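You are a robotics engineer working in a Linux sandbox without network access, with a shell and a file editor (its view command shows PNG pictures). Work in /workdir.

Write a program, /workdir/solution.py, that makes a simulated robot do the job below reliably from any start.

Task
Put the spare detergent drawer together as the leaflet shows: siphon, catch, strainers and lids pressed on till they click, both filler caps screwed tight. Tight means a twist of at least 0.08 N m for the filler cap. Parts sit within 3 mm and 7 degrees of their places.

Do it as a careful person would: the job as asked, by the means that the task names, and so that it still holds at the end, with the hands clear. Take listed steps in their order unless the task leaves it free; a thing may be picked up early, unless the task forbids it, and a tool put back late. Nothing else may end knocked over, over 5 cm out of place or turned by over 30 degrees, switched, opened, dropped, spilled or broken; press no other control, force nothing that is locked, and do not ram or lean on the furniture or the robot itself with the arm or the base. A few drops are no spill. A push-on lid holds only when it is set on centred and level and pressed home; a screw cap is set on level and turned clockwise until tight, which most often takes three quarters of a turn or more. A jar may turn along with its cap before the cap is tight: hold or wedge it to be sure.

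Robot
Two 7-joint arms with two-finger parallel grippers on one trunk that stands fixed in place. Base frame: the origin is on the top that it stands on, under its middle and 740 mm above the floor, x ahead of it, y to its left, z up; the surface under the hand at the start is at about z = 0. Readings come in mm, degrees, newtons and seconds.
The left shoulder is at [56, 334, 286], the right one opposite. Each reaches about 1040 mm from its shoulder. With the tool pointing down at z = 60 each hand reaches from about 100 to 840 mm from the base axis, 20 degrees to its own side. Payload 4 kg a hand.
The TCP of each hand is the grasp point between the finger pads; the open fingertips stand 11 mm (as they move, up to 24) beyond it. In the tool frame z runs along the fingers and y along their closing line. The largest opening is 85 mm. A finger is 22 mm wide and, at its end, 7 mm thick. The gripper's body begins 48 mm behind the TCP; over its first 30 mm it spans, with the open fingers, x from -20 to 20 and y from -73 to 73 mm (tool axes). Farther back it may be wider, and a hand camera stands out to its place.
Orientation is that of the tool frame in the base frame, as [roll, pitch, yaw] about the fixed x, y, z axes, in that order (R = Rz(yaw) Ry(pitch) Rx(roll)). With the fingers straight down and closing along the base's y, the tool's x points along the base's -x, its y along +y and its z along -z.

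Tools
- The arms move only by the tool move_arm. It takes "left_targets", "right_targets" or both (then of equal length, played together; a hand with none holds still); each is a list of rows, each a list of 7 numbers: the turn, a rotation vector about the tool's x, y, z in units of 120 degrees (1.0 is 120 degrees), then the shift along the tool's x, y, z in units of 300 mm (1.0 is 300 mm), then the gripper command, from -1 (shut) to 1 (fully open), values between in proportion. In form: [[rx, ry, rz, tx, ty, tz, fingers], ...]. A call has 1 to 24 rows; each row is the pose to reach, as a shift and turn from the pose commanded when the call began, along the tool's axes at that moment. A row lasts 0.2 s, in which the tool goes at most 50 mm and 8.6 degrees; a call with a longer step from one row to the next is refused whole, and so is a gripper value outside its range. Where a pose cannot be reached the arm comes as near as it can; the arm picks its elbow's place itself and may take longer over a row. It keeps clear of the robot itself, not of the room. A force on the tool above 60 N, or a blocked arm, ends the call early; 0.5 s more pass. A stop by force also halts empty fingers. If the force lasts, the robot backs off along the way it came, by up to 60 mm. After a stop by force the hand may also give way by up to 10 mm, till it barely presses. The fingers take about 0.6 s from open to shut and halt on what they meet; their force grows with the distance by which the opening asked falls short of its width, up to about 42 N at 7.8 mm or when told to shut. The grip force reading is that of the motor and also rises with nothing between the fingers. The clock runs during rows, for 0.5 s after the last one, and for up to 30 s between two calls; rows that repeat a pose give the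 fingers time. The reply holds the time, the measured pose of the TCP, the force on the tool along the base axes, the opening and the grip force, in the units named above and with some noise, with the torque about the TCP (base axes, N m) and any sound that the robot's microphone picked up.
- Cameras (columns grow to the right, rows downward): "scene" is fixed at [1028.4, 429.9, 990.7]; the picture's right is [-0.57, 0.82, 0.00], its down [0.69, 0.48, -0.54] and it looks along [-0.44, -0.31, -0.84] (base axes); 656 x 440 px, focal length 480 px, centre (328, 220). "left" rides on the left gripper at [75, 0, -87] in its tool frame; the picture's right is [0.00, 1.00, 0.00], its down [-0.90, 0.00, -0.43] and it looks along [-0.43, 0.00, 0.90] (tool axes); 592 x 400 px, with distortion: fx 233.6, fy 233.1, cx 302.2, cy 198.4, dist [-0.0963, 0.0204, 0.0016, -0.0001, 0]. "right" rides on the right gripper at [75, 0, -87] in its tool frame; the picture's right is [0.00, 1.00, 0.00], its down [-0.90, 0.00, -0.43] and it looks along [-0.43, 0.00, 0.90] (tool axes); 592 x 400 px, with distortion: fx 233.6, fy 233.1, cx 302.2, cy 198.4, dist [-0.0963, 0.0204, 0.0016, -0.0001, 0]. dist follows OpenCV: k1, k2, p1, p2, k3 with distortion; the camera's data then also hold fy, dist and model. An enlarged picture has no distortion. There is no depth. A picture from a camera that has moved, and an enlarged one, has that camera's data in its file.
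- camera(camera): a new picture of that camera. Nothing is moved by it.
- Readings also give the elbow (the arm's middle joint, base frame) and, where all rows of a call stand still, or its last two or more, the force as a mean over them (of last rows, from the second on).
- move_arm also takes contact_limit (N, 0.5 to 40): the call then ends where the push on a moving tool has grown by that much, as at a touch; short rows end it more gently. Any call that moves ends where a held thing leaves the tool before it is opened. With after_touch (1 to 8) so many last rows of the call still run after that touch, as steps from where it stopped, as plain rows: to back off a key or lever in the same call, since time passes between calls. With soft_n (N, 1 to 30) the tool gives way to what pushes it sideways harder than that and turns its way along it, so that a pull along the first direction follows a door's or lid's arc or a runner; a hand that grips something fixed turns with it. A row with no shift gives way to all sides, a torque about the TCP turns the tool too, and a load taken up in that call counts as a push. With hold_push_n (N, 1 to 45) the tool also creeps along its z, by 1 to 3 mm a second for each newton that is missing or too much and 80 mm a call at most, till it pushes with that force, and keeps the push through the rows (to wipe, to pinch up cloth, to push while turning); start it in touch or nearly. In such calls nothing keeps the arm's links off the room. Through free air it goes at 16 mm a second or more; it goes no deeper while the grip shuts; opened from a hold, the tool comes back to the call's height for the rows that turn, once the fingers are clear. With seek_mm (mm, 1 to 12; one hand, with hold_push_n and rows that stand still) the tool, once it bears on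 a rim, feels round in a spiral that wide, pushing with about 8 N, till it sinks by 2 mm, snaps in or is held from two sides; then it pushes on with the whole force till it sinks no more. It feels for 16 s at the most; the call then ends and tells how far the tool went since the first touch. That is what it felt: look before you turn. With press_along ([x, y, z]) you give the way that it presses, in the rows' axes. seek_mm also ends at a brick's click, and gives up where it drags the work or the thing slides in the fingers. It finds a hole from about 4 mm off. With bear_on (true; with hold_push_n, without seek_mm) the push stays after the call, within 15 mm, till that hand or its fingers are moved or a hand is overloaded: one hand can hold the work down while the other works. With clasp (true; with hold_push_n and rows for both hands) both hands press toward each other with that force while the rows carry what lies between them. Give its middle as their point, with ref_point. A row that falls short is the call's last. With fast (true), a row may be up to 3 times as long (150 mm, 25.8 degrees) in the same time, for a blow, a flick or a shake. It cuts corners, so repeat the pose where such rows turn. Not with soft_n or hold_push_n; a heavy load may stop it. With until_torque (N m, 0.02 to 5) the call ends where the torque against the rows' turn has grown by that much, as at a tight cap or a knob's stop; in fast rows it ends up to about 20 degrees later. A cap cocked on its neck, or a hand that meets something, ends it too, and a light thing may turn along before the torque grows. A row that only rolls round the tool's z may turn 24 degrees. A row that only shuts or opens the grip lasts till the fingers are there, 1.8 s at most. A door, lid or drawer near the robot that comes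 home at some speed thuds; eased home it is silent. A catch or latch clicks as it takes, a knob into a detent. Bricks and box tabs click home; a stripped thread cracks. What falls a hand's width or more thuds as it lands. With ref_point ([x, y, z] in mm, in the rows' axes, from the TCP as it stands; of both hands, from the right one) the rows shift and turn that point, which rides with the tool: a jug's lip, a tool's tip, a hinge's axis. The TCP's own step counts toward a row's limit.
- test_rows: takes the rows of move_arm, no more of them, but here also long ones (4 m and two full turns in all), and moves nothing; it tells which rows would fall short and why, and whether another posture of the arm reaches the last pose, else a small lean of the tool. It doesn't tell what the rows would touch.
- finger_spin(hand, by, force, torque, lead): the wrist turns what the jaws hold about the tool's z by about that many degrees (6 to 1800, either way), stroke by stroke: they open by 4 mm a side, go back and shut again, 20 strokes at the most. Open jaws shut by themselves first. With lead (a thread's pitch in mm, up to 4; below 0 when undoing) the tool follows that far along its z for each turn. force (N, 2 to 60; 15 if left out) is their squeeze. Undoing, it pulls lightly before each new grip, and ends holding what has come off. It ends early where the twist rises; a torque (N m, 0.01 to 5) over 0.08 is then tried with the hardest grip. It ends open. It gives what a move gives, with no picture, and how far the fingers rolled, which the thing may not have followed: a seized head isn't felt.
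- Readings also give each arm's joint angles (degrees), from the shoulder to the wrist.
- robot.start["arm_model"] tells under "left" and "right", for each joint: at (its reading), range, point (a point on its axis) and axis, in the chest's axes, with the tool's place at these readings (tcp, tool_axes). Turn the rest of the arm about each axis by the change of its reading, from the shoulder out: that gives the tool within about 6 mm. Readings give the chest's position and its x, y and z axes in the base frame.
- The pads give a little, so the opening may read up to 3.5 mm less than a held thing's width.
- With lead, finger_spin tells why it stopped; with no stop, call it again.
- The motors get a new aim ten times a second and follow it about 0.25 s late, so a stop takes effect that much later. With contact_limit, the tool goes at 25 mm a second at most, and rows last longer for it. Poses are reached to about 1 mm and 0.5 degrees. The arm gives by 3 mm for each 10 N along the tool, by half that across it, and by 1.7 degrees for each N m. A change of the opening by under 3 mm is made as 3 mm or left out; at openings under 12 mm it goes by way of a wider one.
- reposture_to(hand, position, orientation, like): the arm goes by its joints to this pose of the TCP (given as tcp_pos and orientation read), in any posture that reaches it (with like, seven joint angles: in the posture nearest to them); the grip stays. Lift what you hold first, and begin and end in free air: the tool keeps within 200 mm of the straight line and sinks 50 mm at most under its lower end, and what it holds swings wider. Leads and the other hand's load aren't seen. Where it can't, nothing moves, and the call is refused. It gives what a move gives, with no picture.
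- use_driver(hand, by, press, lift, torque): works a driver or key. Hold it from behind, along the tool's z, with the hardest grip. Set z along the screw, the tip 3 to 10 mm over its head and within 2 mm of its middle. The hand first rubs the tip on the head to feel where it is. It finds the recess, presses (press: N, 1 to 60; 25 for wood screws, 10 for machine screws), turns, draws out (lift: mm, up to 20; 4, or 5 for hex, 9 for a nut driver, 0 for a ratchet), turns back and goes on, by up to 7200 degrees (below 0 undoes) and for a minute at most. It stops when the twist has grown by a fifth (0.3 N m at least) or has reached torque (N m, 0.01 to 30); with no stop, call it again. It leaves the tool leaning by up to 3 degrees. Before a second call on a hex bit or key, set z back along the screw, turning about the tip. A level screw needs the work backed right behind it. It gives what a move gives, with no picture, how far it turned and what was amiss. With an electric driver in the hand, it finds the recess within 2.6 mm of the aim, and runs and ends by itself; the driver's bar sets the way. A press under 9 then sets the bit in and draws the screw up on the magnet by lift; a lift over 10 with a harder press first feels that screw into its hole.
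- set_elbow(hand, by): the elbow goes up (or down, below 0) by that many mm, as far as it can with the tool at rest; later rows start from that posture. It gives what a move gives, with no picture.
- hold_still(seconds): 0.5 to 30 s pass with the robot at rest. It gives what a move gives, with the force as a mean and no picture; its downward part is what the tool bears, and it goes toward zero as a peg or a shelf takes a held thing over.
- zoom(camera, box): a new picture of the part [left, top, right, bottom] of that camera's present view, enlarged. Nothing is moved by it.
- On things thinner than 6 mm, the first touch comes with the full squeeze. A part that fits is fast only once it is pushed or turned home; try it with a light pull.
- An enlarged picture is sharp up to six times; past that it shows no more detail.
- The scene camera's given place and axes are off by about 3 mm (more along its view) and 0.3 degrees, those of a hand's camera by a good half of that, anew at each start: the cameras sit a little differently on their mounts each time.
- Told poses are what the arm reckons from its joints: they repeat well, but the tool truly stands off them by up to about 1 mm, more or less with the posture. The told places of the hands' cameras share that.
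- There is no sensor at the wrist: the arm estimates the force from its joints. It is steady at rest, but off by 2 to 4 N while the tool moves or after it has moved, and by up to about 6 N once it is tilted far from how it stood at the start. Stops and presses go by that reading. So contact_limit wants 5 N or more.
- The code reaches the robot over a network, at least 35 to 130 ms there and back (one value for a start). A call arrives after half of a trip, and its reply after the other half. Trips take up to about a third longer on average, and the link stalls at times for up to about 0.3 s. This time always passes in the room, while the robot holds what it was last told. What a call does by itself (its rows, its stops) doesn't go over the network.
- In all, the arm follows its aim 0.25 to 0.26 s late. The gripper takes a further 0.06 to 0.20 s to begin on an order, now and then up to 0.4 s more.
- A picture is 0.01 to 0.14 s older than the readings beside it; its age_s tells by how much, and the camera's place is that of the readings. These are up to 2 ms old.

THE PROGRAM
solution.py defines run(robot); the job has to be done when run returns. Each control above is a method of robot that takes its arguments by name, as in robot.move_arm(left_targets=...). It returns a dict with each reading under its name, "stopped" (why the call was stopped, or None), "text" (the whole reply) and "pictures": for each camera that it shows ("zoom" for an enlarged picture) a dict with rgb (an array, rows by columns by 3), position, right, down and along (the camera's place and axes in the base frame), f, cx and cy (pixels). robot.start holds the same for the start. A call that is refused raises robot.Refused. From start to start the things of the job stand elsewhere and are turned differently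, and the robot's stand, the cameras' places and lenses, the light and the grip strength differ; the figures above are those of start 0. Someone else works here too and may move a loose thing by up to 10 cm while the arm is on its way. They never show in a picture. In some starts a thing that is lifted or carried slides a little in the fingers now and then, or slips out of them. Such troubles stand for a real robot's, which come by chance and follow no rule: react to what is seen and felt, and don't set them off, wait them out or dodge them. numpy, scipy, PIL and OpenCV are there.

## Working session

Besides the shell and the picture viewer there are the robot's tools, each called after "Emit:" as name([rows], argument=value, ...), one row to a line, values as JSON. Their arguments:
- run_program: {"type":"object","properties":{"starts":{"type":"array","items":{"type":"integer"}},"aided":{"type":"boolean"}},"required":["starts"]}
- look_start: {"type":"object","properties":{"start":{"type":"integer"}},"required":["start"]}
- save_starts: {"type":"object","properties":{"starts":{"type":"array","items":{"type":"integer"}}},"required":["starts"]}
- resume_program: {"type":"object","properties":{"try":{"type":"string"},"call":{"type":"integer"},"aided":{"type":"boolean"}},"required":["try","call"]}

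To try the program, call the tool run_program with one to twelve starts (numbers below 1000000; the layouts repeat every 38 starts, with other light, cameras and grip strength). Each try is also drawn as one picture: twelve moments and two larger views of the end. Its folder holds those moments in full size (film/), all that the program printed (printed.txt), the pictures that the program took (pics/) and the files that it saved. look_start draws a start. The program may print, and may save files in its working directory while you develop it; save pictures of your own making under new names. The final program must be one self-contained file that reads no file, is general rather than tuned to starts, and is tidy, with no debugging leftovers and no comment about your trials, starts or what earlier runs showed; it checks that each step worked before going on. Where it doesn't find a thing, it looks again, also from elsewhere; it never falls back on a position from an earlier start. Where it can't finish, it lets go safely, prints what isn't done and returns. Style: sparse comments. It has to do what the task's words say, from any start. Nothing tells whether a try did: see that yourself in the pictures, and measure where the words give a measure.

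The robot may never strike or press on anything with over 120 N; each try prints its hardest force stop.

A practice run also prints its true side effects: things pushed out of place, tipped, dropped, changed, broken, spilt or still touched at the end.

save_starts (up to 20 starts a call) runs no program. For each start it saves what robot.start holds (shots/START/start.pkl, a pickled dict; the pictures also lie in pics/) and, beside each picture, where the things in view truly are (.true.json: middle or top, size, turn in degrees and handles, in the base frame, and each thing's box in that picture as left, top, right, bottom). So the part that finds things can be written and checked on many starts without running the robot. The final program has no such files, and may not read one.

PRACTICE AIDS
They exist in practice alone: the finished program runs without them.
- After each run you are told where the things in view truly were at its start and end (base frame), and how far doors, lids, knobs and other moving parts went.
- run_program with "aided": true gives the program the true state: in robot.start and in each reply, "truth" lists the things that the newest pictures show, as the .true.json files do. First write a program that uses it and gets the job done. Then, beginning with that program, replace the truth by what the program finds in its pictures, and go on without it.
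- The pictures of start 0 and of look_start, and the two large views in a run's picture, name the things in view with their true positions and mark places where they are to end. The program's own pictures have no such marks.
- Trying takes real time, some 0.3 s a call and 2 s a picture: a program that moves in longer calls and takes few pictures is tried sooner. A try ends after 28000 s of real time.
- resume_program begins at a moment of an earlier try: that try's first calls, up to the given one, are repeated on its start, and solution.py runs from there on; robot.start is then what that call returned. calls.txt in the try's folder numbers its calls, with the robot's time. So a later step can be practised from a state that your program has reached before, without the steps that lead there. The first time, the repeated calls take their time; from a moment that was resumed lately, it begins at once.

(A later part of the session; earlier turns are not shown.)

```bash
cd /workdir && for d in runs/067_start*; do echo -n "${d: -3}: "; awk '/insert drawer front/{f=1} f && /cont=|hold=/' $d/log.txt | sed 's/  */ /g; s/\[ /[/g' | sed -E 's/.*(cont|hold)=([0-9]+) off \[([^]]*)\] F \[[^ ]+ [^ ]+ ([^]]*)\].*/\2:(\3)\4/' | tr '\n' ' ' | cut -c1-330; echo; done; grep -n "def front_kind" -A16 src/b_parts.py;  grep -n "def tray_fittings" -A28 src/b_parts.py; grep -n "def lid_kind" -A16 src/b_parts.py; sed -n 312,332p src/b_parts.py
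```

```text
542: 18:(-0.2 0. 54.1)0.  18:(0. -3.8 54.9)-0.7 18:(0.1 -3.7 22.5)-0.2 18:(0.3 0.2 24.2)-1.1 6:(0.6 0.4 16.2)0.4 8:(0.4 0.5 0.3)0.6 

543: 18:(0.1 -0.4 50.6)0.3 18:(0.2 -4. 51.3)-0.9 18:(0.2 -4.1 23.4)0.1 18:(-0.4 -0. 23.1)-0.8 6:(-0.6 -0.1 19.9)-1.2 6:(1.6 0.8 21.5)0.4 6:(0.2 -0.8 16.9)0.5 8:(0.5 -0.6 0.5)3.8 

544: 18:(0.2 0.5 53.5)-1.4 18:(-0.2 -3.7 54.4)-0.2 18:(0.7 -3.7 22.4)-1.2 18:(0.6 0.1 23.5)-2.5 6:(-0.1 0.2 16.4)-1.  8:(-0. 0.4 -0.1)2.  

546: 18:(-0.1 0.4 50.8)1.4 18:(0. -3.7 51.9)-0.3 18:(-0.4 -3.8 22.9)2.  18:(-0. 0.2 22.8)-0.1 6:(-0.4 0.1 16.5)-0.8 8:(-0.4 0.4 0. )5.8 

548: 18:(0.3 0.3 54.7)-1.7 18:(-0.4 -3.7 55. )-2.5 18:(0.1 -3.5 23.2)-1.5 18:(-0.2 0.7 23. )-2.9 6:(0.1 -0.2 16.8)-2.7 8:(0.2 0.2 -0.1)0.5 

549: 18:(0.1 -0.1 53.8)0.3 18:(0.6 -4.5 53.6)-0.5 18:(0.5 -3.9 22.7)0.8 18:(0.5 -0.4 22.8)0.7 6:(-0.2 -0.5 16.3)0.1 8:(-0.7 -0. -0.3)2.9 

550: 18:(-0.4 -0.3 54. )0.6 18:(0. -4. 55.2)-0.9 18:(0.2 -3.8 23.4)-1.5 18:(-0.4 -0.2 24. )-2.5 6:(0.1 0.2 16.4)0.  8:(0. -0.1 -0. )0.9 

552: 18:(1.1 0.2 54.3)0.3 18:(0.5 -4.1 55. )-0.5 18:(-0.3 -2.7 27. )8.1 18:(-0.5 -2.9 26.9)16.7 18:(-0.7 -3.2 27. )25.8 18:(-2. -1.1 26.7)33.5 6:(-2.3 -1. 26.8)1.7 6:(1.2 0.4 17. )0.7 8:(1.1 0.3 6. )1.7 12:(0. 0.8 5.7)11.3 1:(0.8 0.5 6. )0.1 18:(0.4 0.3 56.8)0.  18:(0.2 -3.9 57.6)-0.5 18:(-1.1 -3.1 25. )5.3 18:(-2.3 -1.3 25.3)7.2 18:

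553: 18:(0.1 0.4 54.1)1.8 18:(0.2 -4.3 54. )1.  18:(0.1 -4.4 23.6)1.5 18:(0.2 -0.2 23.6)-0.2 6:(0. 0. 16.8)0.9 8:(0.1 -0.1 0.9)4.5 

554: 18:(-0.1 0.5 53.8)-0.3 18:(-0.4 -3.7 54.6)-0.5 18:(0. -4.5 22.8)0.1 18:(0. -0.2 23.2)-0.4 6:(-0.1 -0.1 16.1)-0.1 8:(0.1 -0.2 0.7)1.  

555: 18:(0.4 0. 50.6)1.8 18:(0.1 -4.2 51. )-1.7 18:(0. -4.6 23.1)0.3 18:(-0.1 0.1 23.5)0.  6:(-0.2 -0.1 16.4)0.8 8:(-0.2 0.1 0.2)0.9 

556: 18:(0.6 0.4 53.9)-1.2 18:(-0.2 -3.8 55.2)-2.8 18:(-0.3 -3.7 22.8)0.  18:(-0.1 0.3 23.1)-1.7 6:(-0.4 0.2 16.5)-1.1 8:(-0.5 0.2 0.1)1.4 

229:def front_kind():
230-    solids = [block(180, (-12, 0), (0, 74), 2), block(112, (-26, -9), (0, 12), 2)]
231-    for x in (55, -55):
232-        solids += [block((x - 8, x + 8), (-2, 14), (39, 46), 0.8), peg(8, 8, 41, 18.3, (x, 9.3))]
233-    edges = (120, (-10, -2), (0, 74))
234-    return Kind(Shape(solids), pale_green, 1, (-Z, (0, -62, 14), (0, 22, -1)), [
235-        ((130, (-12, 0), (20, 72)), Y, Z, (48,), (0, -30, 30)),
236-        (edges, Z, Y, (-11, -7), (0, -28, 28), 2, 30), (edges, Z, -Y, (-4,), (0, -28, 28), 2, 30)])
237-
238-
239-def leaflet_kind():
240-    lean = turn(X, 63.1)
241-    panel = Solid(block(420, 297, 2).points @ lean.T + (0, -29.3, 133), axes=lean)
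242-    prop = Solid([(x, y, z) for x in (-205, 205) for y, z in ((-94, 0), (96, 0), (-26, 130))], axes=lean)
243-    return Kind(Shape([panel, prop], step=8), paper, coloured=Shape([panel], step=8))
244-
245-
142:def tray_fittings():
143-    """What tells one end of the tray from the other."""
144-    solids = [block((29, 83), (44.5, 47.5), (1, 45)), block(24, (80, 99), (1, 45)),
145-              lathe([(10, 1), (10, 36.5), (7, 38)], (56.25, 72.25))]
146-    solids += [block((46 * s, 64 * s), (-116, -99), (0, 40)) for s in (1, -1)]
147-    holes = [oblong(12.8, 8.8, 45, (0, 89))] + [oblong(9.1, 9.1, 40, (55 * s, -108.1)) for s in (1, -1)]
148-    return Shape(solids, [(hole, Z) for hole in holes])
149-
150-
151-def tray_kind():
152-    solids = [block(170, 200, (0, 3.8))] + tray_fittings().solids
153-    for s in (1, -1):
154-        solids += [block((85 * s, 82 * s), 200, (0, 45)), block(170, (100 * s, 97 * s), (0, 45)),
155-                   block((27.5 * s, 30.5 * s), 198, (1, 45))]
156-        solids += [block((23.6 * s, 29 * s), y, (1, 43)) for y in ((-15.4, -12.6), (-7.4, -4.6))]
157-    partitions = [(((27.5 * s, 30.5 * s)[::s], 150, (10, 45)), X, Z, (26, 33), (-30, 30)) for s in (1, -1)]
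158-    return Kind(Shape(solids, tray_fittings().marks), cream, zones=partitions, is_vessel=True)
159-
160-
161-def flap_kind():
162-    shape = Shape([block(38, 22, (0, 4), 1), block(54, 4, (0.5, 40), 0.5), block(24, 12, (40, 64), 1.5)], step=2)
163-    faces, sides = (22, 12, (41, 63)), (24, 10, (41, 63))
164-    return Kind(shape, blue, 2, (-Z, (0, -12, 1)), [
165-        (faces, Y, Z, (44,)), (sides, X, Z, (44,), (0,), 0.3), (sides, X, Y, (-4.5,), (0,), 0.5),
166-        ((20, 10, (0, 64)), Z, Y, (-1,), (0,), AWKWARD, 30), ((36, 22, (0, 4)), Y, -Z, (-12,), (0,), AWKWARD, 45)])
167-
168-
169-def catch_kind():
170-    shape = Shape([block(26, 18, (0, 16), 3), peg(12, 8, 1, -16)], step=1.5)
210:def lid_kind(length, tint):
211-    plug = np.vstack([oblong(43, length - 7, 7), oblong(43, length - 7, 2), oblong(39, length - 7, 0)])
212-    top = np.vstack([oblong(48.4 - a, length - 1.6 - b, z) for a, b in ((0, 6), (2, 2), (6, 0)) for z in (7.3, 9.7)])
213-    shape = Shape([Solid(top, 0.8), Solid(plug), lathe([(24, 8), (24, 21.3), (22, 22.5)])], [(circle(18, 22.5), Z)])
214-    neck, plate, places = (0, 24, (11, 21)), (50, 130, (7, 10)), (0, -45, 45)
215-    zones = [(neck, Y, Z, (12,), (0,), 0, 45), (neck, Y, Z, (12,), (0,), 0.7, 45, (45, 90, 135)),
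216-             (plate, X, Z, (1.5,), places, 3), (plate, X, -Z, (-15,), places, 1, 30),
217-             (((8, 21), 130, (0, 10.5)), Z, X, (10,), places[1:], 5, 30)]
218-    return Kind(shape, tint, 2, (-Z, Z, (-6, 0, 7)), zones, mouth=(circle(20.5, 22.5), circle(9, 22.5)), waist=8.5)
219-
220-
221-def cap_kind():
222-    shape = Shape([lathe([(34, 0), (34, 12.8), (31.4, 16)])], [(circle(24.3, 0), -Z)], 2)
223-    line = (35, 0, (0, 14))
224-    zones = [(line, X, Z, (1.8,)), (line, X, -Z, (-14.2,)), (line, X, Y, (-9,)),
225-             (line, X, Z, (7,), (0,), AWKWARD, 15), (line, X, -Z, (-8,), (0,), AWKWARD, 15)]
226-    return Kind(shape, white, 24, (-Z, Z, -Y), zones, mouth=(circle(29, 0), circle(20, 0)))
        self.fast, self.trust = False, 0.0


def the_things():
    """The leaflet, the tray, the wooden block and the parts in the leaflet's order."""
    tray, strainer, cap = Thing('tray', tray_kind()), tube_kind(18, 48, white, (8, 34)), cap_kind()
    sides = (('detergent', 192, blue, (-56.25, 0, 3.8)), ('softener', 140, pink, (56.25, -26.25, 3.8)))
    tanks = [Thing(f'{name} tank', tank_kind(length, tint), tray, seat, 41.2, (0.7, 0.7))
             for name, length, tint, seat in sides]
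    lids = [Thing(f'{name} lid', lid_kind(length, tint), tank, (0, 0, 53.5), 6.5, (1.2, 0.5), 'click')
            for (name, length, tint, _), tank in zip(sides, tanks)]
    return Thing('leaflet', leaflet_kind()), tray, Thing('block', block_kind()), [
        Thing('powder flap', flap_kind(), tray, (0, -10, 3.8), 41.2, (0.5, 0.6)),
        Thing('release catch', catch_kind(), tray, (0, 89, 45), 16, (0.9, 0.8), 'click'),
        Thing('siphon cap', tube_kind(22, 60, green), tray, (56.25, 72.25, 6.2), 31.8, (1.2, 1.2), 'click'),
        *tanks,
        *(Thing(f'strainer of the {tank.name}', strainer, tank, (0, 0, 4.4), 12.1, (1.0, 1.0), 'click')
          for tank in tanks),
        *lids,
        *(Thing(f'filler cap of the {lid.name}', cap, lid, (0, 0, 12.6), 9.9, (0.9, 0.9), 'screw') for lid in lids),
        Thing('drawer front', front_kind(), tray, (0, -117.4, 1), 20.7, (1.0, 0.8), berth=4)]
```

Emit:
run_program(starts=[557,558,559,561,562,563,564,565,566,567,568,569])

```text
start 557: the program ran to its end; ended at 875 s after 641 calls; force stops 0; side effects: none; picture: runs/068_start557/film.png
truly, at the start (base frame, mm): detergent drawer tray middle [325.0, 0.0, 23.0], turned -90.0 degrees; powder flap middle [337.0, 378.0, 32.0], turned 4.0 degrees; drawer front middle [435.0, -226.0, 37.0], turned 16.0 degrees; detergent tank middle [304.0, 150.0, 30.0], turned -90.0 degrees; softener tank middle [422.0, -441.0, 30.0], turned -74.0 degrees; siphon cap middle [267.0, -229.0, 11.0], turned 138.0 degrees; release catch middle [394.0, 275.0, 9.0], turned 69.0 degrees; strainer middle [469.0, 132.0, 9.0], turned 80.0 degrees; detergent tank lid middle [255.0, 278.0, 11.0], turned -83.0 degrees; filler cap middle [120.0, 1.0, 8.0], turned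 -14.0 degrees; strainer middle [459.0, -133.0, 9.0], turned 69.0 degrees; softener tank lid middle [248.0, -133.0, 11.0], turned 95.0 degrees; filler cap middle [510.0, -331.0, 8.0], turned -170.0 degrees; catch block middle [428.0, 330.0, 9.0], turned -90.0 degrees; leaflet middle [615.0, 80.0, 133.0], turned -89.0 degrees; dish brush middle [648.0, 530.0, 20.0], turned -82.0 degrees
truly, at the end (base frame, mm): detergent drawer tray middle [329.0, -8.0, 23.0], turned -97.0 degrees; powder flap middle [327.0, -8.0, 36.0], turned -96.0 degrees; drawer front middle [214.0, 5.0, 38.0], turned -97.0 degrees; detergent tank middle [343.0, 47.0, 34.0], turned -97.0 degrees; softener tank middle [305.0, -62.0, 34.0], turned -97.0 degrees; siphon cap middle [402.0, -73.0, 36.0], turned 53.0 degrees; release catch middle [425.0, -19.0, 45.0], turned 83.0 degrees; strainer middle [343.0, 47.0, 32.0], turned 83.0 degrees; detergent tank lid middle [343.0, 47.0, 69.0], turned -97.0 degrees; filler cap middle [343.0, 47.0, 78.0], turned -172.0 degrees; strainer middle [305.0, -62.0, 32.0], turned 84.0 degrees; softener tank lid middle [305.0, -62.0, 69.0], turned 83.0 degrees; filler cap middle [305.0, -62.0, 78.0], turned 33.0 degrees; leaflet middle [615.0, 80.0, 133.0], turned -89.0 degrees; catch block middle [428.0, 330.0, 9.0], turned -90.0 degrees; dish brush middle [648.0, 530.0, 20.0], turned -82.0 degrees
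The drawer is put together.

start 558: the program ran to its end; ended at 879 s after 686 calls; force stops 0; side effects: none; picture: runs/068_start558/film.png
truly, at the start (base frame, mm): detergent drawer tray middle [346.0, 99.0, 23.0], turned -97.0 degrees; powder flap middle [484.0, 227.0, 32.0], turned -4.0 degrees; drawer front middle [431.0, -289.0, 37.0], turned -103.0 degrees; detergent tank middle [288.0, 250.0, 30.0], turned -84.0 degrees; softener tank middle [259.0, -49.0, 30.0], turned -93.0 degrees; siphon cap middle [444.0, -125.0, 11.0], turned 45.0 degrees; release catch middle [161.0, 387.0, 9.0], turned 68.0 degrees; strainer middle [181.0, 510.0, 9.0], turned 82.0 degrees; detergent tank lid middle [319.0, 328.0, 11.0], turned -89.0 degrees; filler cap middle [310.0, 452.0, 8.0], turned 42.0 degrees; strainer middle [349.0, -186.0, 9.0], turned -170.0 degrees; softener tank lid middle [205.0, -151.0, 11.0], turned -91.0 degrees; filler cap middle [310.0, -343.0, 8.0], turned 36.0 degrees; catch block middle [428.0, 430.0, 9.0], turned -90.0 degrees; leaflet middle [645.0, 107.0, 133.0], turned -84.0 degrees; dish brush middle [648.0, 630.0, 20.0], turned -82.0 degrees
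truly, at the end (base frame, mm): detergent drawer tray middle [342.0, 107.0, 23.0], turned -108.0 degrees; powder flap middle [340.0, 107.0, 36.0], turned -108.0 degrees; drawer front middle [233.0, 144.0, 38.0], turned -108.0 degrees; detergent tank middle [368.0, 158.0, 34.0], turned -108.0 degrees; softener tank middle [307.0, 60.0, 34.0], turned -109.0 degrees; siphon cap middle [401.0, 29.0, 36.0], turned -19.0 degrees; release catch middle [434.0, 77.0, 45.0], turned 72.0 degrees; detergent tank lid middle [368.0, 158.0, 69.0], turned -108.0 degrees; filler cap middle [368.0, 158.0, 78.0], turned 175.0 degrees; softener tank lid middle [307.0, 60.0, 69.0], turned -109.0 degrees; filler cap middle [307.0, 60.0, 78.0], turned -132.0 degrees; leaflet middle [645.0, 107.0, 133.0], turned -84.0 degrees; catch block middle [428.0, 430.0, 9.0], turned -90.0 degrees
The drawer is put together.

start 559: the program ran to its end; ended at 848 s after 672 calls; force stops 0; side effects: none; picture: runs/068_start559/film.png
truly, at the start (base frame, mm): detergent drawer tray middle [325.0, 100.0, 23.0], turned -90.0 degrees; powder flap middle [137.0, 432.0, 32.0], turned -56.0 degrees; drawer front middle [423.0, -90.0, 37.0], turned -90.0 degrees; detergent tank middle [126.0, 112.0, 30.0], turned -24.0 degrees; softener tank middle [230.0, -41.0, 30.0], turned -96.0 degrees; siphon cap middle [493.0, -230.0, 11.0], turned 113.0 degrees; release catch middle [253.0, 276.0, 9.0], turned -66.0 degrees; strainer middle [209.0, 483.0, 9.0], turned -162.0 degrees; detergent tank lid middle [395.0, 273.0, 11.0], turned -94.0 degrees; filler cap middle [376.0, 553.0, 8.0], turned 88.0 degrees; strainer middle [72.0, -104.0, 9.0], turned 32.0 degrees; softener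 tank lid middle [303.0, -176.0, 11.0], turned -95.0 degrees; filler cap middle [278.0, -282.0, 8.0], turned -157.0 degrees; catch block middle [428.0, 430.0, 9.0], turned -90.0 degrees; dish brush middle [648.0, 630.0, 20.0], turned -82.0 degrees; leaflet middle [628.0, 99.0, 133.0], turned -87.0 degrees
truly, at the end (base frame, mm): detergent drawer tray middle [312.0, 97.0, 23.0], turned -97.0 degrees; powder flap middle [311.0, 98.0, 36.0], turned -97.0 degrees; drawer front middle [198.0, 112.0, 38.0], turned -97.0 degrees; detergent tank middle [327.0, 152.0, 34.0], turned -97.0 degrees; softener tank middle [287.0, 44.0, 34.0], turned -98.0 degrees; siphon cap middle [385.0, 32.0, 36.0], turned 173.0 degrees; release catch middle [409.0, 85.0, 45.0], turned 83.0 degrees; detergent tank lid middle [327.0, 152.0, 69.0], turned -97.0 degrees; filler cap middle [327.0, 152.0, 78.0], turned -173.0 degrees; softener tank lid middle [287.0, 44.0, 69.0], turned -98.0 degrees; filler cap middle [287.0, 44.0, 78.0], turned 44.0 degrees; leaflet middle [628.0, 99.0, 133.0], turned -87.0 degrees; catch block middle [428.0, 430.0, 9.0], turned -90.0 degrees
The drawer is put together.

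start 561: the program ran to its end; ended at 954 s after 665 calls; force stops 0; side effects: none; picture: runs/068_start561/film.png
truly, at the start (base frame, mm): detergent drawer tray middle [289.0, 268.0, 23.0], turned -87.0 degrees; powder flap middle [544.0, 557.0, 32.0], turned -159.0 degrees; drawer front middle [396.0, 66.0, 37.0], turned 74.0 degrees; detergent tank middle [356.0, 448.0, 30.0], turned -117.0 degrees; softener tank middle [113.0, 111.0, 30.0], turned 98.0 degrees; siphon cap middle [309.0, 12.0, 11.0], turned -69.0 degrees; release catch middle [427.0, 608.0, 9.0], turned 16.0 degrees; strainer middle [136.0, 613.0, 9.0], turned -136.0 degrees; detergent tank lid middle [10.0, 508.0, 11.0], turned -41.0 degrees; filler cap middle [207.0, 414.0, 8.0], turned 22.0 degrees; strainer middle [339.0, -119.0, 9.0], turned 78.0 degrees; softener tank lid middle [171.0, -158.0, 11.0], turned -169.0 degrees; filler cap middle [248.0, -149.0, 8.0], turned 52.0 degrees; catch block middle [378.0, 580.0, 9.0], turned -90.0 degrees; leaflet middle [566.0, 282.0, 133.0], turned -90.0 degrees
truly, at the end (base frame, mm): detergent drawer tray middle [303.0, 272.0, 23.0], turned -97.0 degrees; powder flap middle [300.0, 272.0, 36.0], turned 83.0 degrees; drawer front middle [188.0, 285.0, 38.0], turned -97.0 degrees; detergent tank middle [316.0, 327.0, 34.0], turned -97.0 degrees; softener tank middle [279.0, 218.0, 34.0], turned 83.0 degrees; siphon cap middle [376.0, 207.0, 36.0], turned 83.0 degrees; release catch middle [399.0, 261.0, 45.0], turned 84.0 degrees; detergent tank lid middle [316.0, 327.0, 69.0], turned -97.0 degrees; filler cap middle [316.0, 327.0, 78.0], turned -163.0 degrees; softener tank lid middle [279.0, 218.0, 69.0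], turned -97.0 degrees; filler cap middle [279.0, 218.0, 78.0], turned -121.0 degrees; catch block middle [378.0, 580.0, 9.0], turned -90.0 degrees; dish brush middle [598.0, 780.0, 20.0], turned -82.0 degrees; leaflet middle [566.0, 282.0, 133.0], turned -90.0 degrees
The drawer is put together.

start 562: the program ran to its end; ended at 1043 s after 760 calls; force stops 0; side effects: none; picture: runs/068_start562/film.png
truly, at the start (base frame, mm): detergent drawer tray middle [325.0, 0.0, 23.0], turned -90.0 degrees; powder flap middle [236.0, 366.0, 32.0], turned -120.0 degrees; drawer front middle [475.0, -89.0, 37.0], turned -94.0 degrees; detergent tank middle [330.0, 154.0, 30.0], turned -88.0 degrees; softener tank middle [194.0, -195.0, 30.0], turned -34.0 degrees; siphon cap middle [387.0, -327.0, 11.0], turned 120.0 degrees; release catch middle [558.0, 163.0, 9.0], turned 103.0 degrees; strainer middle [134.0, 230.0, 9.0], turned 133.0 degrees; detergent tank lid middle [276.0, 264.0, 11.0], turned 108.0 degrees; filler cap middle [505.0, 301.0, 8.0], turned -136.0 degrees; strainer middle [153.0, -321.0, 9.0], turned -74.0 degrees; softener tank lid middle [361.0, -214.0, 11.0], turned 122.0 degrees; filler cap middle [284.0, -412.0, 8.0], turned 46.0 degrees; leaflet middle [651.0, -88.0, 133.0], turned -93.0 degrees; catch block middle [428.0, 330.0, 9.0], turned -90.0 degrees
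truly, at the end (base frame, mm): detergent drawer tray middle [334.0, -2.0, 23.0], turned -100.0 degrees; powder flap middle [332.0, -1.0, 36.0], turned 80.0 degrees; drawer front middle [221.0, 17.0, 38.0], turned -100.0 degrees; detergent tank middle [352.0, 52.0, 34.0], turned -99.0 degrees; softener tank middle [307.0, -54.0, 34.0], turned -100.0 degrees; siphon cap middle [404.0, -70.0, 36.0], turned -174.0 degrees; release catch middle [430.0, -18.0, 45.0], turned 80.0 degrees; detergent tank lid middle [352.0, 52.0, 69.0], turned 81.0 degrees; filler cap middle [352.0, 52.0, 78.0], turned 19.0 degrees; softener tank lid middle [307.0, -54.0, 69.0], turned 80.0 degrees; filler cap middle [307.0, -54.0, 78.0], turned -128.0 degrees; catch block middle [428.0, 330.0, 9.0], turned -90.0 degrees; dish brush middle [648.0, 530.0, 20.0], turned -82.0 degrees; leaflet middle [651.0, -88.0, 133.0], turned -93.0 degrees
The drawer is put together.

start 563: the program ran to its end; ended at 957 s after 671 calls; force stops 0; side effects: none; picture: runs/068_start563/film.png
truly, at the start (base frame, mm): detergent drawer tray middle [309.0, -77.0, 23.0], turned -92.0 degrees; powder flap middle [91.0, 35.0, 32.0], turned 48.0 degrees; drawer front middle [473.0, -158.0, 37.0], turned 92.0 degrees; detergent tank middle [460.0, 94.0, 30.0], turned -180.0 degrees; softener tank middle [212.0, -236.0, 30.0], turned 97.0 degrees; siphon cap middle [100.0, -227.0, 11.0], turned 114.0 degrees; release catch middle [315.0, 102.0, 9.0], turned 30.0 degrees; strainer middle [219.0, 45.0, 9.0], turned -178.0 degrees; detergent tank lid middle [169.0, 222.0, 11.0], turned 103.0 degrees; filler cap middle [414.0, 287.0, 8.0], turned 8.0 degrees; strainer middle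 [360.0, -223.0, 9.0], turned -99.0 degrees; softener tank lid middle [402.0, -511.0, 11.0], turned 58.0 degrees; filler cap middle [309.0, -310.0, 8.0], turned -16.0 degrees; catch block middle [428.0, 230.0, 9.0], turned -90.0 degrees; leaflet middle [645.0, -150.0, 133.0], turned -91.0 degrees; dish brush middle [648.0, 430.0, 20.0], turned -82.0 degrees
truly, at the end (base frame, mm): detergent drawer tray middle [319.0, -67.0, 23.0], turned -100.0 degrees; powder flap middle [317.0, -67.0, 36.0], turned 80.0 degrees; drawer front middle [205.0, -48.0, 38.0], turned -100.0 degrees; detergent tank middle [336.0, -13.0, 34.0], turned 80.0 degrees; softener tank middle [292.0, -119.0, 34.0], turned 80.0 degrees; siphon cap middle [388.0, -136.0, 36.0], turned -167.0 degrees; release catch middle [415.0, -83.0, 45.0], turned -100.0 degrees; strainer middle [336.0, -13.0, 32.0], turned -66.0 degrees; detergent tank lid middle [336.0, -13.0, 69.0], turned 80.0 degrees; filler cap middle [336.0, -13.0, 78.0], turned 179.0 degrees; strainer middle [292.0, -119.0, 32.0], turned -115.0 degrees; softener tank lid middle [292.0, -119.0, 69.0], turned 80.0 degrees; filler cap middle [292.0, -119.0, 78.0], turned -176.0 degrees; catch block middle [428.0, 230.0, 9.0], turned -90.0 degrees
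The drawer is put together.

start 564: the program ran to its end; ended at 1018 s after 719 calls; force stops 0; side effects: none; picture: runs/068_start564/film.png
truly, at the start (base frame, mm): detergent drawer tray middle [395.0, -156.0, 23.0], turned -37.0 degrees; powder flap middle [61.0, 114.0, 32.0], turned 74.0 degrees; drawer front middle [440.0, -561.0, 37.0], turned 81.0 degrees; detergent tank middle [242.0, -100.0, 30.0], turned -48.0 degrees; softener tank middle [455.0, -366.0, 30.0], turned -36.0 degrees; siphon cap middle [551.0, -246.0, 11.0], turned 147.0 degrees; release catch middle [110.0, -246.0, 9.0], turned 21.0 degrees; strainer middle [210.0, -274.0, 9.0], turned 120.0 degrees; detergent tank lid middle [210.0, -17.0, 11.0], turned -40.0 degrees; filler cap middle [138.0, 32.0, 8.0], turned 111.0 degrees; strainer middle [298.0, -317.0, 9.0], turned 135.0 degrees; softener tank lid middle [697.0, -419.0, 11.0], turned 74.0 degrees; filler cap middle [379.0, -467.0, 8.0], turned -109.0 degrees; leaflet middle [565.0, 16.0, 133.0], turned -46.0 degrees
truly, at the end (base frame, mm): detergent drawer tray middle [390.0, -159.0, 23.0], turned -45.0 degrees; powder flap middle [388.0, -160.0, 36.0], turned -45.0 degrees; drawer front middle [308.0, -240.0, 38.0], turned -45.0 degrees; detergent tank middle [356.0, -113.0, 34.0], turned -45.0 degrees; softener tank middle [417.0, -211.0, 34.0], turned -45.0 degrees; siphon cap middle [486.0, -142.0, 36.0], turned -150.0 degrees; release catch middle [458.0, -90.0, 45.0], turned 136.0 degrees; detergent tank lid middle [356.0, -113.0, 69.0], turned -45.0 degrees; filler cap middle [356.0, -113.0, 78.0], turned -85.0 degrees; softener tank lid middle [417.0, -211.0, 69.0], turned 135.0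 degrees; filler cap middle [417.0, -211.0, 78.0], turned 176.0 degrees; leaflet middle [565.0, 16.0, 133.0], turned -46.0 degrees; catch block middle [211.0, 112.0, 9.0], turned -45.0 degrees
The drawer is put together.

start 565: the program ran to its end; ended at 995 s after 740 calls; force stops 0; side effects: none; picture: runs/068_start565/film.png
truly, at the start (base frame, mm): detergent drawer tray middle [284.0, -197.0, 23.0], turned -86.0 degrees; powder flap middle [92.0, -14.0, 32.0], turned 42.0 degrees; drawer front middle [411.0, -520.0, 37.0], turned 13.0 degrees; detergent tank middle [326.0, -35.0, 30.0], turned -87.0 degrees; softener tank middle [299.0, -344.0, 30.0], turned -86.0 degrees; siphon cap middle [254.0, -503.0, 11.0], turned -97.0 degrees; release catch middle [212.0, 192.0, 9.0], turned -61.0 degrees; strainer middle [222.0, 113.0, 9.0], turned -72.0 degrees; detergent tank lid middle [304.0, 38.0, 11.0], turned -90.0 degrees; filler cap middle [161.0, -13.0, 8.0], turned 17.0 degrees; strainer middle [240.0, -620.0, 9.0], turned 3.0 degrees; softener tank lid middle [159.0, -429.0, 11.0], turned -165.0 degrees; filler cap middle [479.0, -316.0, 8.0], turned -124.0 degrees; leaflet middle [646.0, -120.0, 133.0], turned -87.0 degrees; catch block middle [428.0, 130.0, 9.0], turned -90.0 degrees; dish brush middle [648.0, 330.0, 20.0], turned -82.0 degrees
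truly, at the end (base frame, mm): detergent drawer tray middle [307.0, -196.0, 23.0], turned -97.0 degrees; powder flap middle [305.0, -196.0, 36.0], turned -98.0 degrees; drawer front middle [192.0, -182.0, 38.0], turned -97.0 degrees; detergent tank middle [321.0, -141.0, 34.0], turned -98.0 degrees; softener tank middle [282.0, -250.0, 34.0], turned -98.0 degrees; siphon cap middle [379.0, -262.0, 36.0], turned -100.0 degrees; release catch middle [403.0, -209.0, 45.0], turned -98.0 degrees; detergent tank lid middle [321.0, -141.0, 69.0], turned -98.0 degrees; filler cap middle [321.0, -141.0, 78.0], turned -124.0 degrees; softener tank lid middle [282.0, -250.0, 69.0], turned -98.0 degrees; filler cap middle [282.0, -250.0, 78.0], turned 46.0 degrees; catch block middle [428.0, 130.0, 9.0], turned -90.0 degrees; dish brush middle [648.0, 330.0, 20.0], turned -82.0 degrees; leaflet middle [646.0, -120.0, 133.0], turned -87.0 degrees
The drawer is put together.

start 566: the program ran to its end; ended at 890 s after 700 calls; force stops 0; side effects: none; picture: runs/068_start566/film.png
truly, at the start (base frame, mm): detergent drawer tray middle [309.0, 122.0, 23.0], turned -89.0 degrees; powder flap middle [90.0, 421.0, 32.0], turned 9.0 degrees; drawer front middle [443.0, -232.0, 37.0], turned -85.0 degrees; detergent tank middle [319.0, 270.0, 30.0], turned -91.0 degrees; softener tank middle [146.0, -105.0, 30.0], turned 96.0 degrees; siphon cap middle [274.0, -28.0, 11.0], turned 103.0 degrees; release catch middle [499.0, 174.0, 9.0], turned -57.0 degrees; strainer middle [192.0, 519.0, 9.0], turned -169.0 degrees; detergent tank lid middle [334.0, 343.0, 11.0], turned -92.0 degrees; filler cap middle [409.0, 537.0, 8.0], turned -82.0 degrees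; softener tank lid middle [309.0, -294.0, 11.0], turned 172.0 degrees; filler cap middle [119.0, -256.0, 8.0], turned -159.0 degrees; catch block middle [428.0, 430.0, 9.0], turned -90.0 degrees; dish brush middle [648.0, 630.0, 20.0], turned -82.0 degrees; leaflet middle [646.0, 178.0, 133.0], turned -87.0 degrees
truly, at the end (base frame, mm): detergent drawer tray middle [306.0, 113.0, 23.0], turned -100.0 degrees; powder flap middle [304.0, 114.0, 36.0], turned -100.0 degrees; drawer front middle [192.0, 133.0, 38.0], turned -100.0 degrees; detergent tank middle [322.0, 168.0, 34.0], turned -100.0 degrees; softener tank middle [279.0, 61.0, 34.0], turned 80.0 degrees; siphon cap middle [375.0, 44.0, 36.0], turned 170.0 degrees; release catch middle [401.0, 97.0, 45.0], turned 81.0 degrees; detergent tank lid middle [322.0, 168.0, 69.0], turned -100.0 degrees; filler cap middle [322.0, 168.0, 78.0], turned 73.0 degrees; softener tank lid middle [279.0, 61.0, 69.0], turned -100.0 degrees; filler cap middle [279.0, 61.0, 78.0], turned 70.0 degrees; catch block middle [428.0, 430.0, 9.0], turned -90.0 degrees; leaflet middle [646.0, 178.0, 133.0], turned -87.0 degrees
The drawer is put together.

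start 567: the program ran to its end; ended at 859 s after 645 calls; force stops 0; side effects: none; picture: runs/068_start567/film.png
truly, at the start (base frame, mm): detergent drawer tray middle [315.0, -98.0, 23.0], turned -3.0 degrees; powder flap middle [372.0, 90.0, 32.0], turned 162.0 degrees; drawer front middle [159.0, -447.0, 37.0], turned 159.0 degrees; detergent tank middle [257.0, 305.0, 30.0], turned -83.0 degrees; softener tank middle [122.0, -80.0, 30.0], turned 24.0 degrees; siphon cap middle [303.0, -546.0, 11.0], turned -173.0 degrees; release catch middle [470.0, 197.0, 9.0], turned -4.0 degrees; strainer middle [443.0, 260.0, 9.0], turned 132.0 degrees; detergent tank lid middle [205.0, 157.0, 11.0], turned 71.0 degrees; filler cap middle [445.0, 131.0, 8.0], turned 90.0 degrees; strainer middle [142.0, -257.0, 9.0], turned 85.0 degrees; softener tank lid middle [317.0, -311.0, 11.0], turned -97.0 degrees; filler cap middle [452.0, -286.0, 8.0], turned -129.0 degrees; leaflet middle [604.0, -203.0, 133.0], turned -90.0 degrees; catch block middle [378.0, 180.0, 9.0], turned -90.0 degrees; dish brush middle [598.0, 380.0, 20.0], turned -82.0 degrees
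truly, at the end (base frame, mm): detergent drawer tray middle [311.0, -95.0, 23.0], turned -22.0 degrees; powder flap middle [310.0, -97.0, 36.0], turned 158.0 degrees; drawer front middle [267.0, -202.0, 38.0], turned -22.0 degrees; detergent tank middle [261.0, -67.0, 34.0], turned 158.0 degrees; softener tank middle [356.0, -133.0, 34.0], turned -23.0 degrees; siphon cap middle [393.0, -42.0, 36.0], turned 67.0 degrees; release catch middle [347.0, -5.0, 45.0], turned 158.0 degrees; strainer middle [356.0, -133.0, 32.0], turned 67.0 degrees; detergent tank lid middle [261.0, -67.0, 69.0], turned -22.0 degrees; filler cap middle [261.0, -67.0, 78.0], turned -127.0 degrees; softener tank lid middle [356.0, -133.0, 69.0], turned 157.0 degrees; filler cap middle [356.0, -133.0, 78.0], turned 73.0 degrees; leaflet middle [604.0, -203.0, 133.0], turned -90.0 degrees; catch block middle [378.0, 180.0, 9.0], turned -90.0 degrees
The drawer is put together.

start 568: the program ran to its end; ended at 863 s after 627 calls; force stops 0; side effects: none; picture: runs/068_start568/film.png
truly, at the start (base frame, mm): detergent drawer tray middle [414.0, 278.0, 23.0], turned -137.0 degrees; powder flap middle [286.0, 399.0, 32.0], turned 70.0 degrees; drawer front middle [182.0, -83.0, 37.0], turned 107.0 degrees; detergent tank middle [615.0, 464.0, 30.0], turned 141.0 degrees; softener tank middle [207.0, 169.0, 30.0], turned -45.0 degrees; siphon cap middle [189.0, 380.0, 11.0], turned 31.0 degrees; release catch middle [553.0, 325.0, 9.0], turned -98.0 degrees; strainer middle [690.0, 286.0, 9.0], turned 97.0 degrees; detergent tank lid middle [431.0, 595.0, 11.0], turned -127.0 degrees; filler cap middle [425.0, 464.0, 8.0], turned -179.0 degrees; strainer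 middle [172.0, 291.0, 9.0], turned 59.0 degrees; softener tank lid middle [244.0, 40.0, 11.0], turned 52.0 degrees; filler cap middle [43.0, 196.0, 8.0], turned 145.0 degrees; leaflet middle [588.0, 20.0, 133.0], turned -138.0 degrees; catch block middle [677.0, 426.0, 9.0], turned -135.0 degrees
truly, at the end (base frame, mm): detergent drawer tray middle [411.0, 282.0, 23.0], turned -144.0 degrees; powder flap middle [410.0, 283.0, 36.0], turned 36.0 degrees; drawer front middle [343.0, 375.0, 38.0], turned -144.0 degrees; detergent tank middle [461.0, 309.0, 34.0], turned -144.0 degrees; softener tank middle [354.0, 264.0, 34.0], turned -145.0 degrees; siphon cap middle [412.0, 184.0, 36.0], turned 5.0 degrees; release catch middle [468.0, 203.0, 45.0], turned 36.0 degrees; strainer middle [461.0, 309.0, 32.0], turned 35.0 degrees; detergent tank lid middle [461.0, 309.0, 69.0], turned -144.0 degrees; filler cap middle [461.0, 309.0, 78.0], turned -9.0 degrees; softener tank lid middle [354.0, 264.0, 69.0], turned 35.0 degrees; filler cap middle [354.0, 264.0, 78.0], turned -91.0 degrees; catch block middle [677.0, 426.0, 9.0], turned -135.0 degrees; leaflet middle [588.0, 20.0, 133.0], turned -138.0 degrees
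The drawer is put together.

start 569: the program ran to its end; ended at 849 s after 619 calls; force stops 0; side effects: none; picture: runs/068_start569/film.png
truly, at the start (base frame, mm): detergent drawer tray middle [345.0, 191.0, 23.0], turned 90.0 degrees; powder flap middle [96.0, 212.0, 32.0], turned -163.0 degrees; drawer front middle [266.0, -70.0, 37.0], turned 18.0 degrees; detergent tank middle [327.0, 371.0, 30.0], turned -89.0 degrees; softener tank middle [18.0, -196.0, 30.0], turned -161.0 degrees; release catch middle [379.0, 602.0, 9.0], turned -147.0 degrees; strainer middle [228.0, 442.0, 9.0], turned -77.0 degrees; detergent tank lid middle [98.0, 502.0, 11.0], turned -8.0 degrees; filler cap middle [184.0, 245.0, 8.0], turned -84.0 degrees; strainer middle [191.0, -153.0, 9.0], turned 3.0 degrees; softener tank lid middle [376.0, -208.0, 11.0], turned 154.0 degrees; filler cap middle [186.0, 50.0, 8.0], turned -5.0 degrees; catch block middle [378.0, 480.0, 9.0], turned -90.0 degrees; leaflet middle [591.0, 143.0, 133.0], turned -89.0 degrees; dish brush middle [598.0, 680.0, 20.0], turned -82.0 degrees
truly, at the end (base frame, mm): detergent drawer tray middle [339.0, 196.0, 23.0], turned 80.0 degrees; powder flap middle [342.0, 196.0, 36.0], turned -100.0 degrees; drawer front middle [453.0, 175.0, 38.0], turned 80.0 degrees; detergent tank middle [322.0, 142.0, 34.0], turned 80.0 degrees; softener tank middle [367.0, 248.0, 34.0], turned 79.0 degrees; siphon cap middle [271.0, 266.0, 36.0], turned -62.0 degrees; release catch middle [244.0, 214.0, 45.0], turned -99.0 degrees; strainer middle [367.0, 248.0, 32.0], turned 169.0 degrees; detergent tank lid middle [322.0, 142.0, 69.0], turned -101.0 degrees; filler cap middle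 [367.0, 248.0, 78.0], turned 115.0 degrees; softener tank lid middle [367.0, 248.0, 69.0], turned -101.0 degrees; filler cap middle [322.0, 142.0, 78.0], turned 163.0 degrees; leaflet middle [591.0, 143.0, 133.0], turned -89.0 degrees; catch block middle [378.0, 480.0, 9.0], turned -90.0 degrees
The drawer is put together.
```

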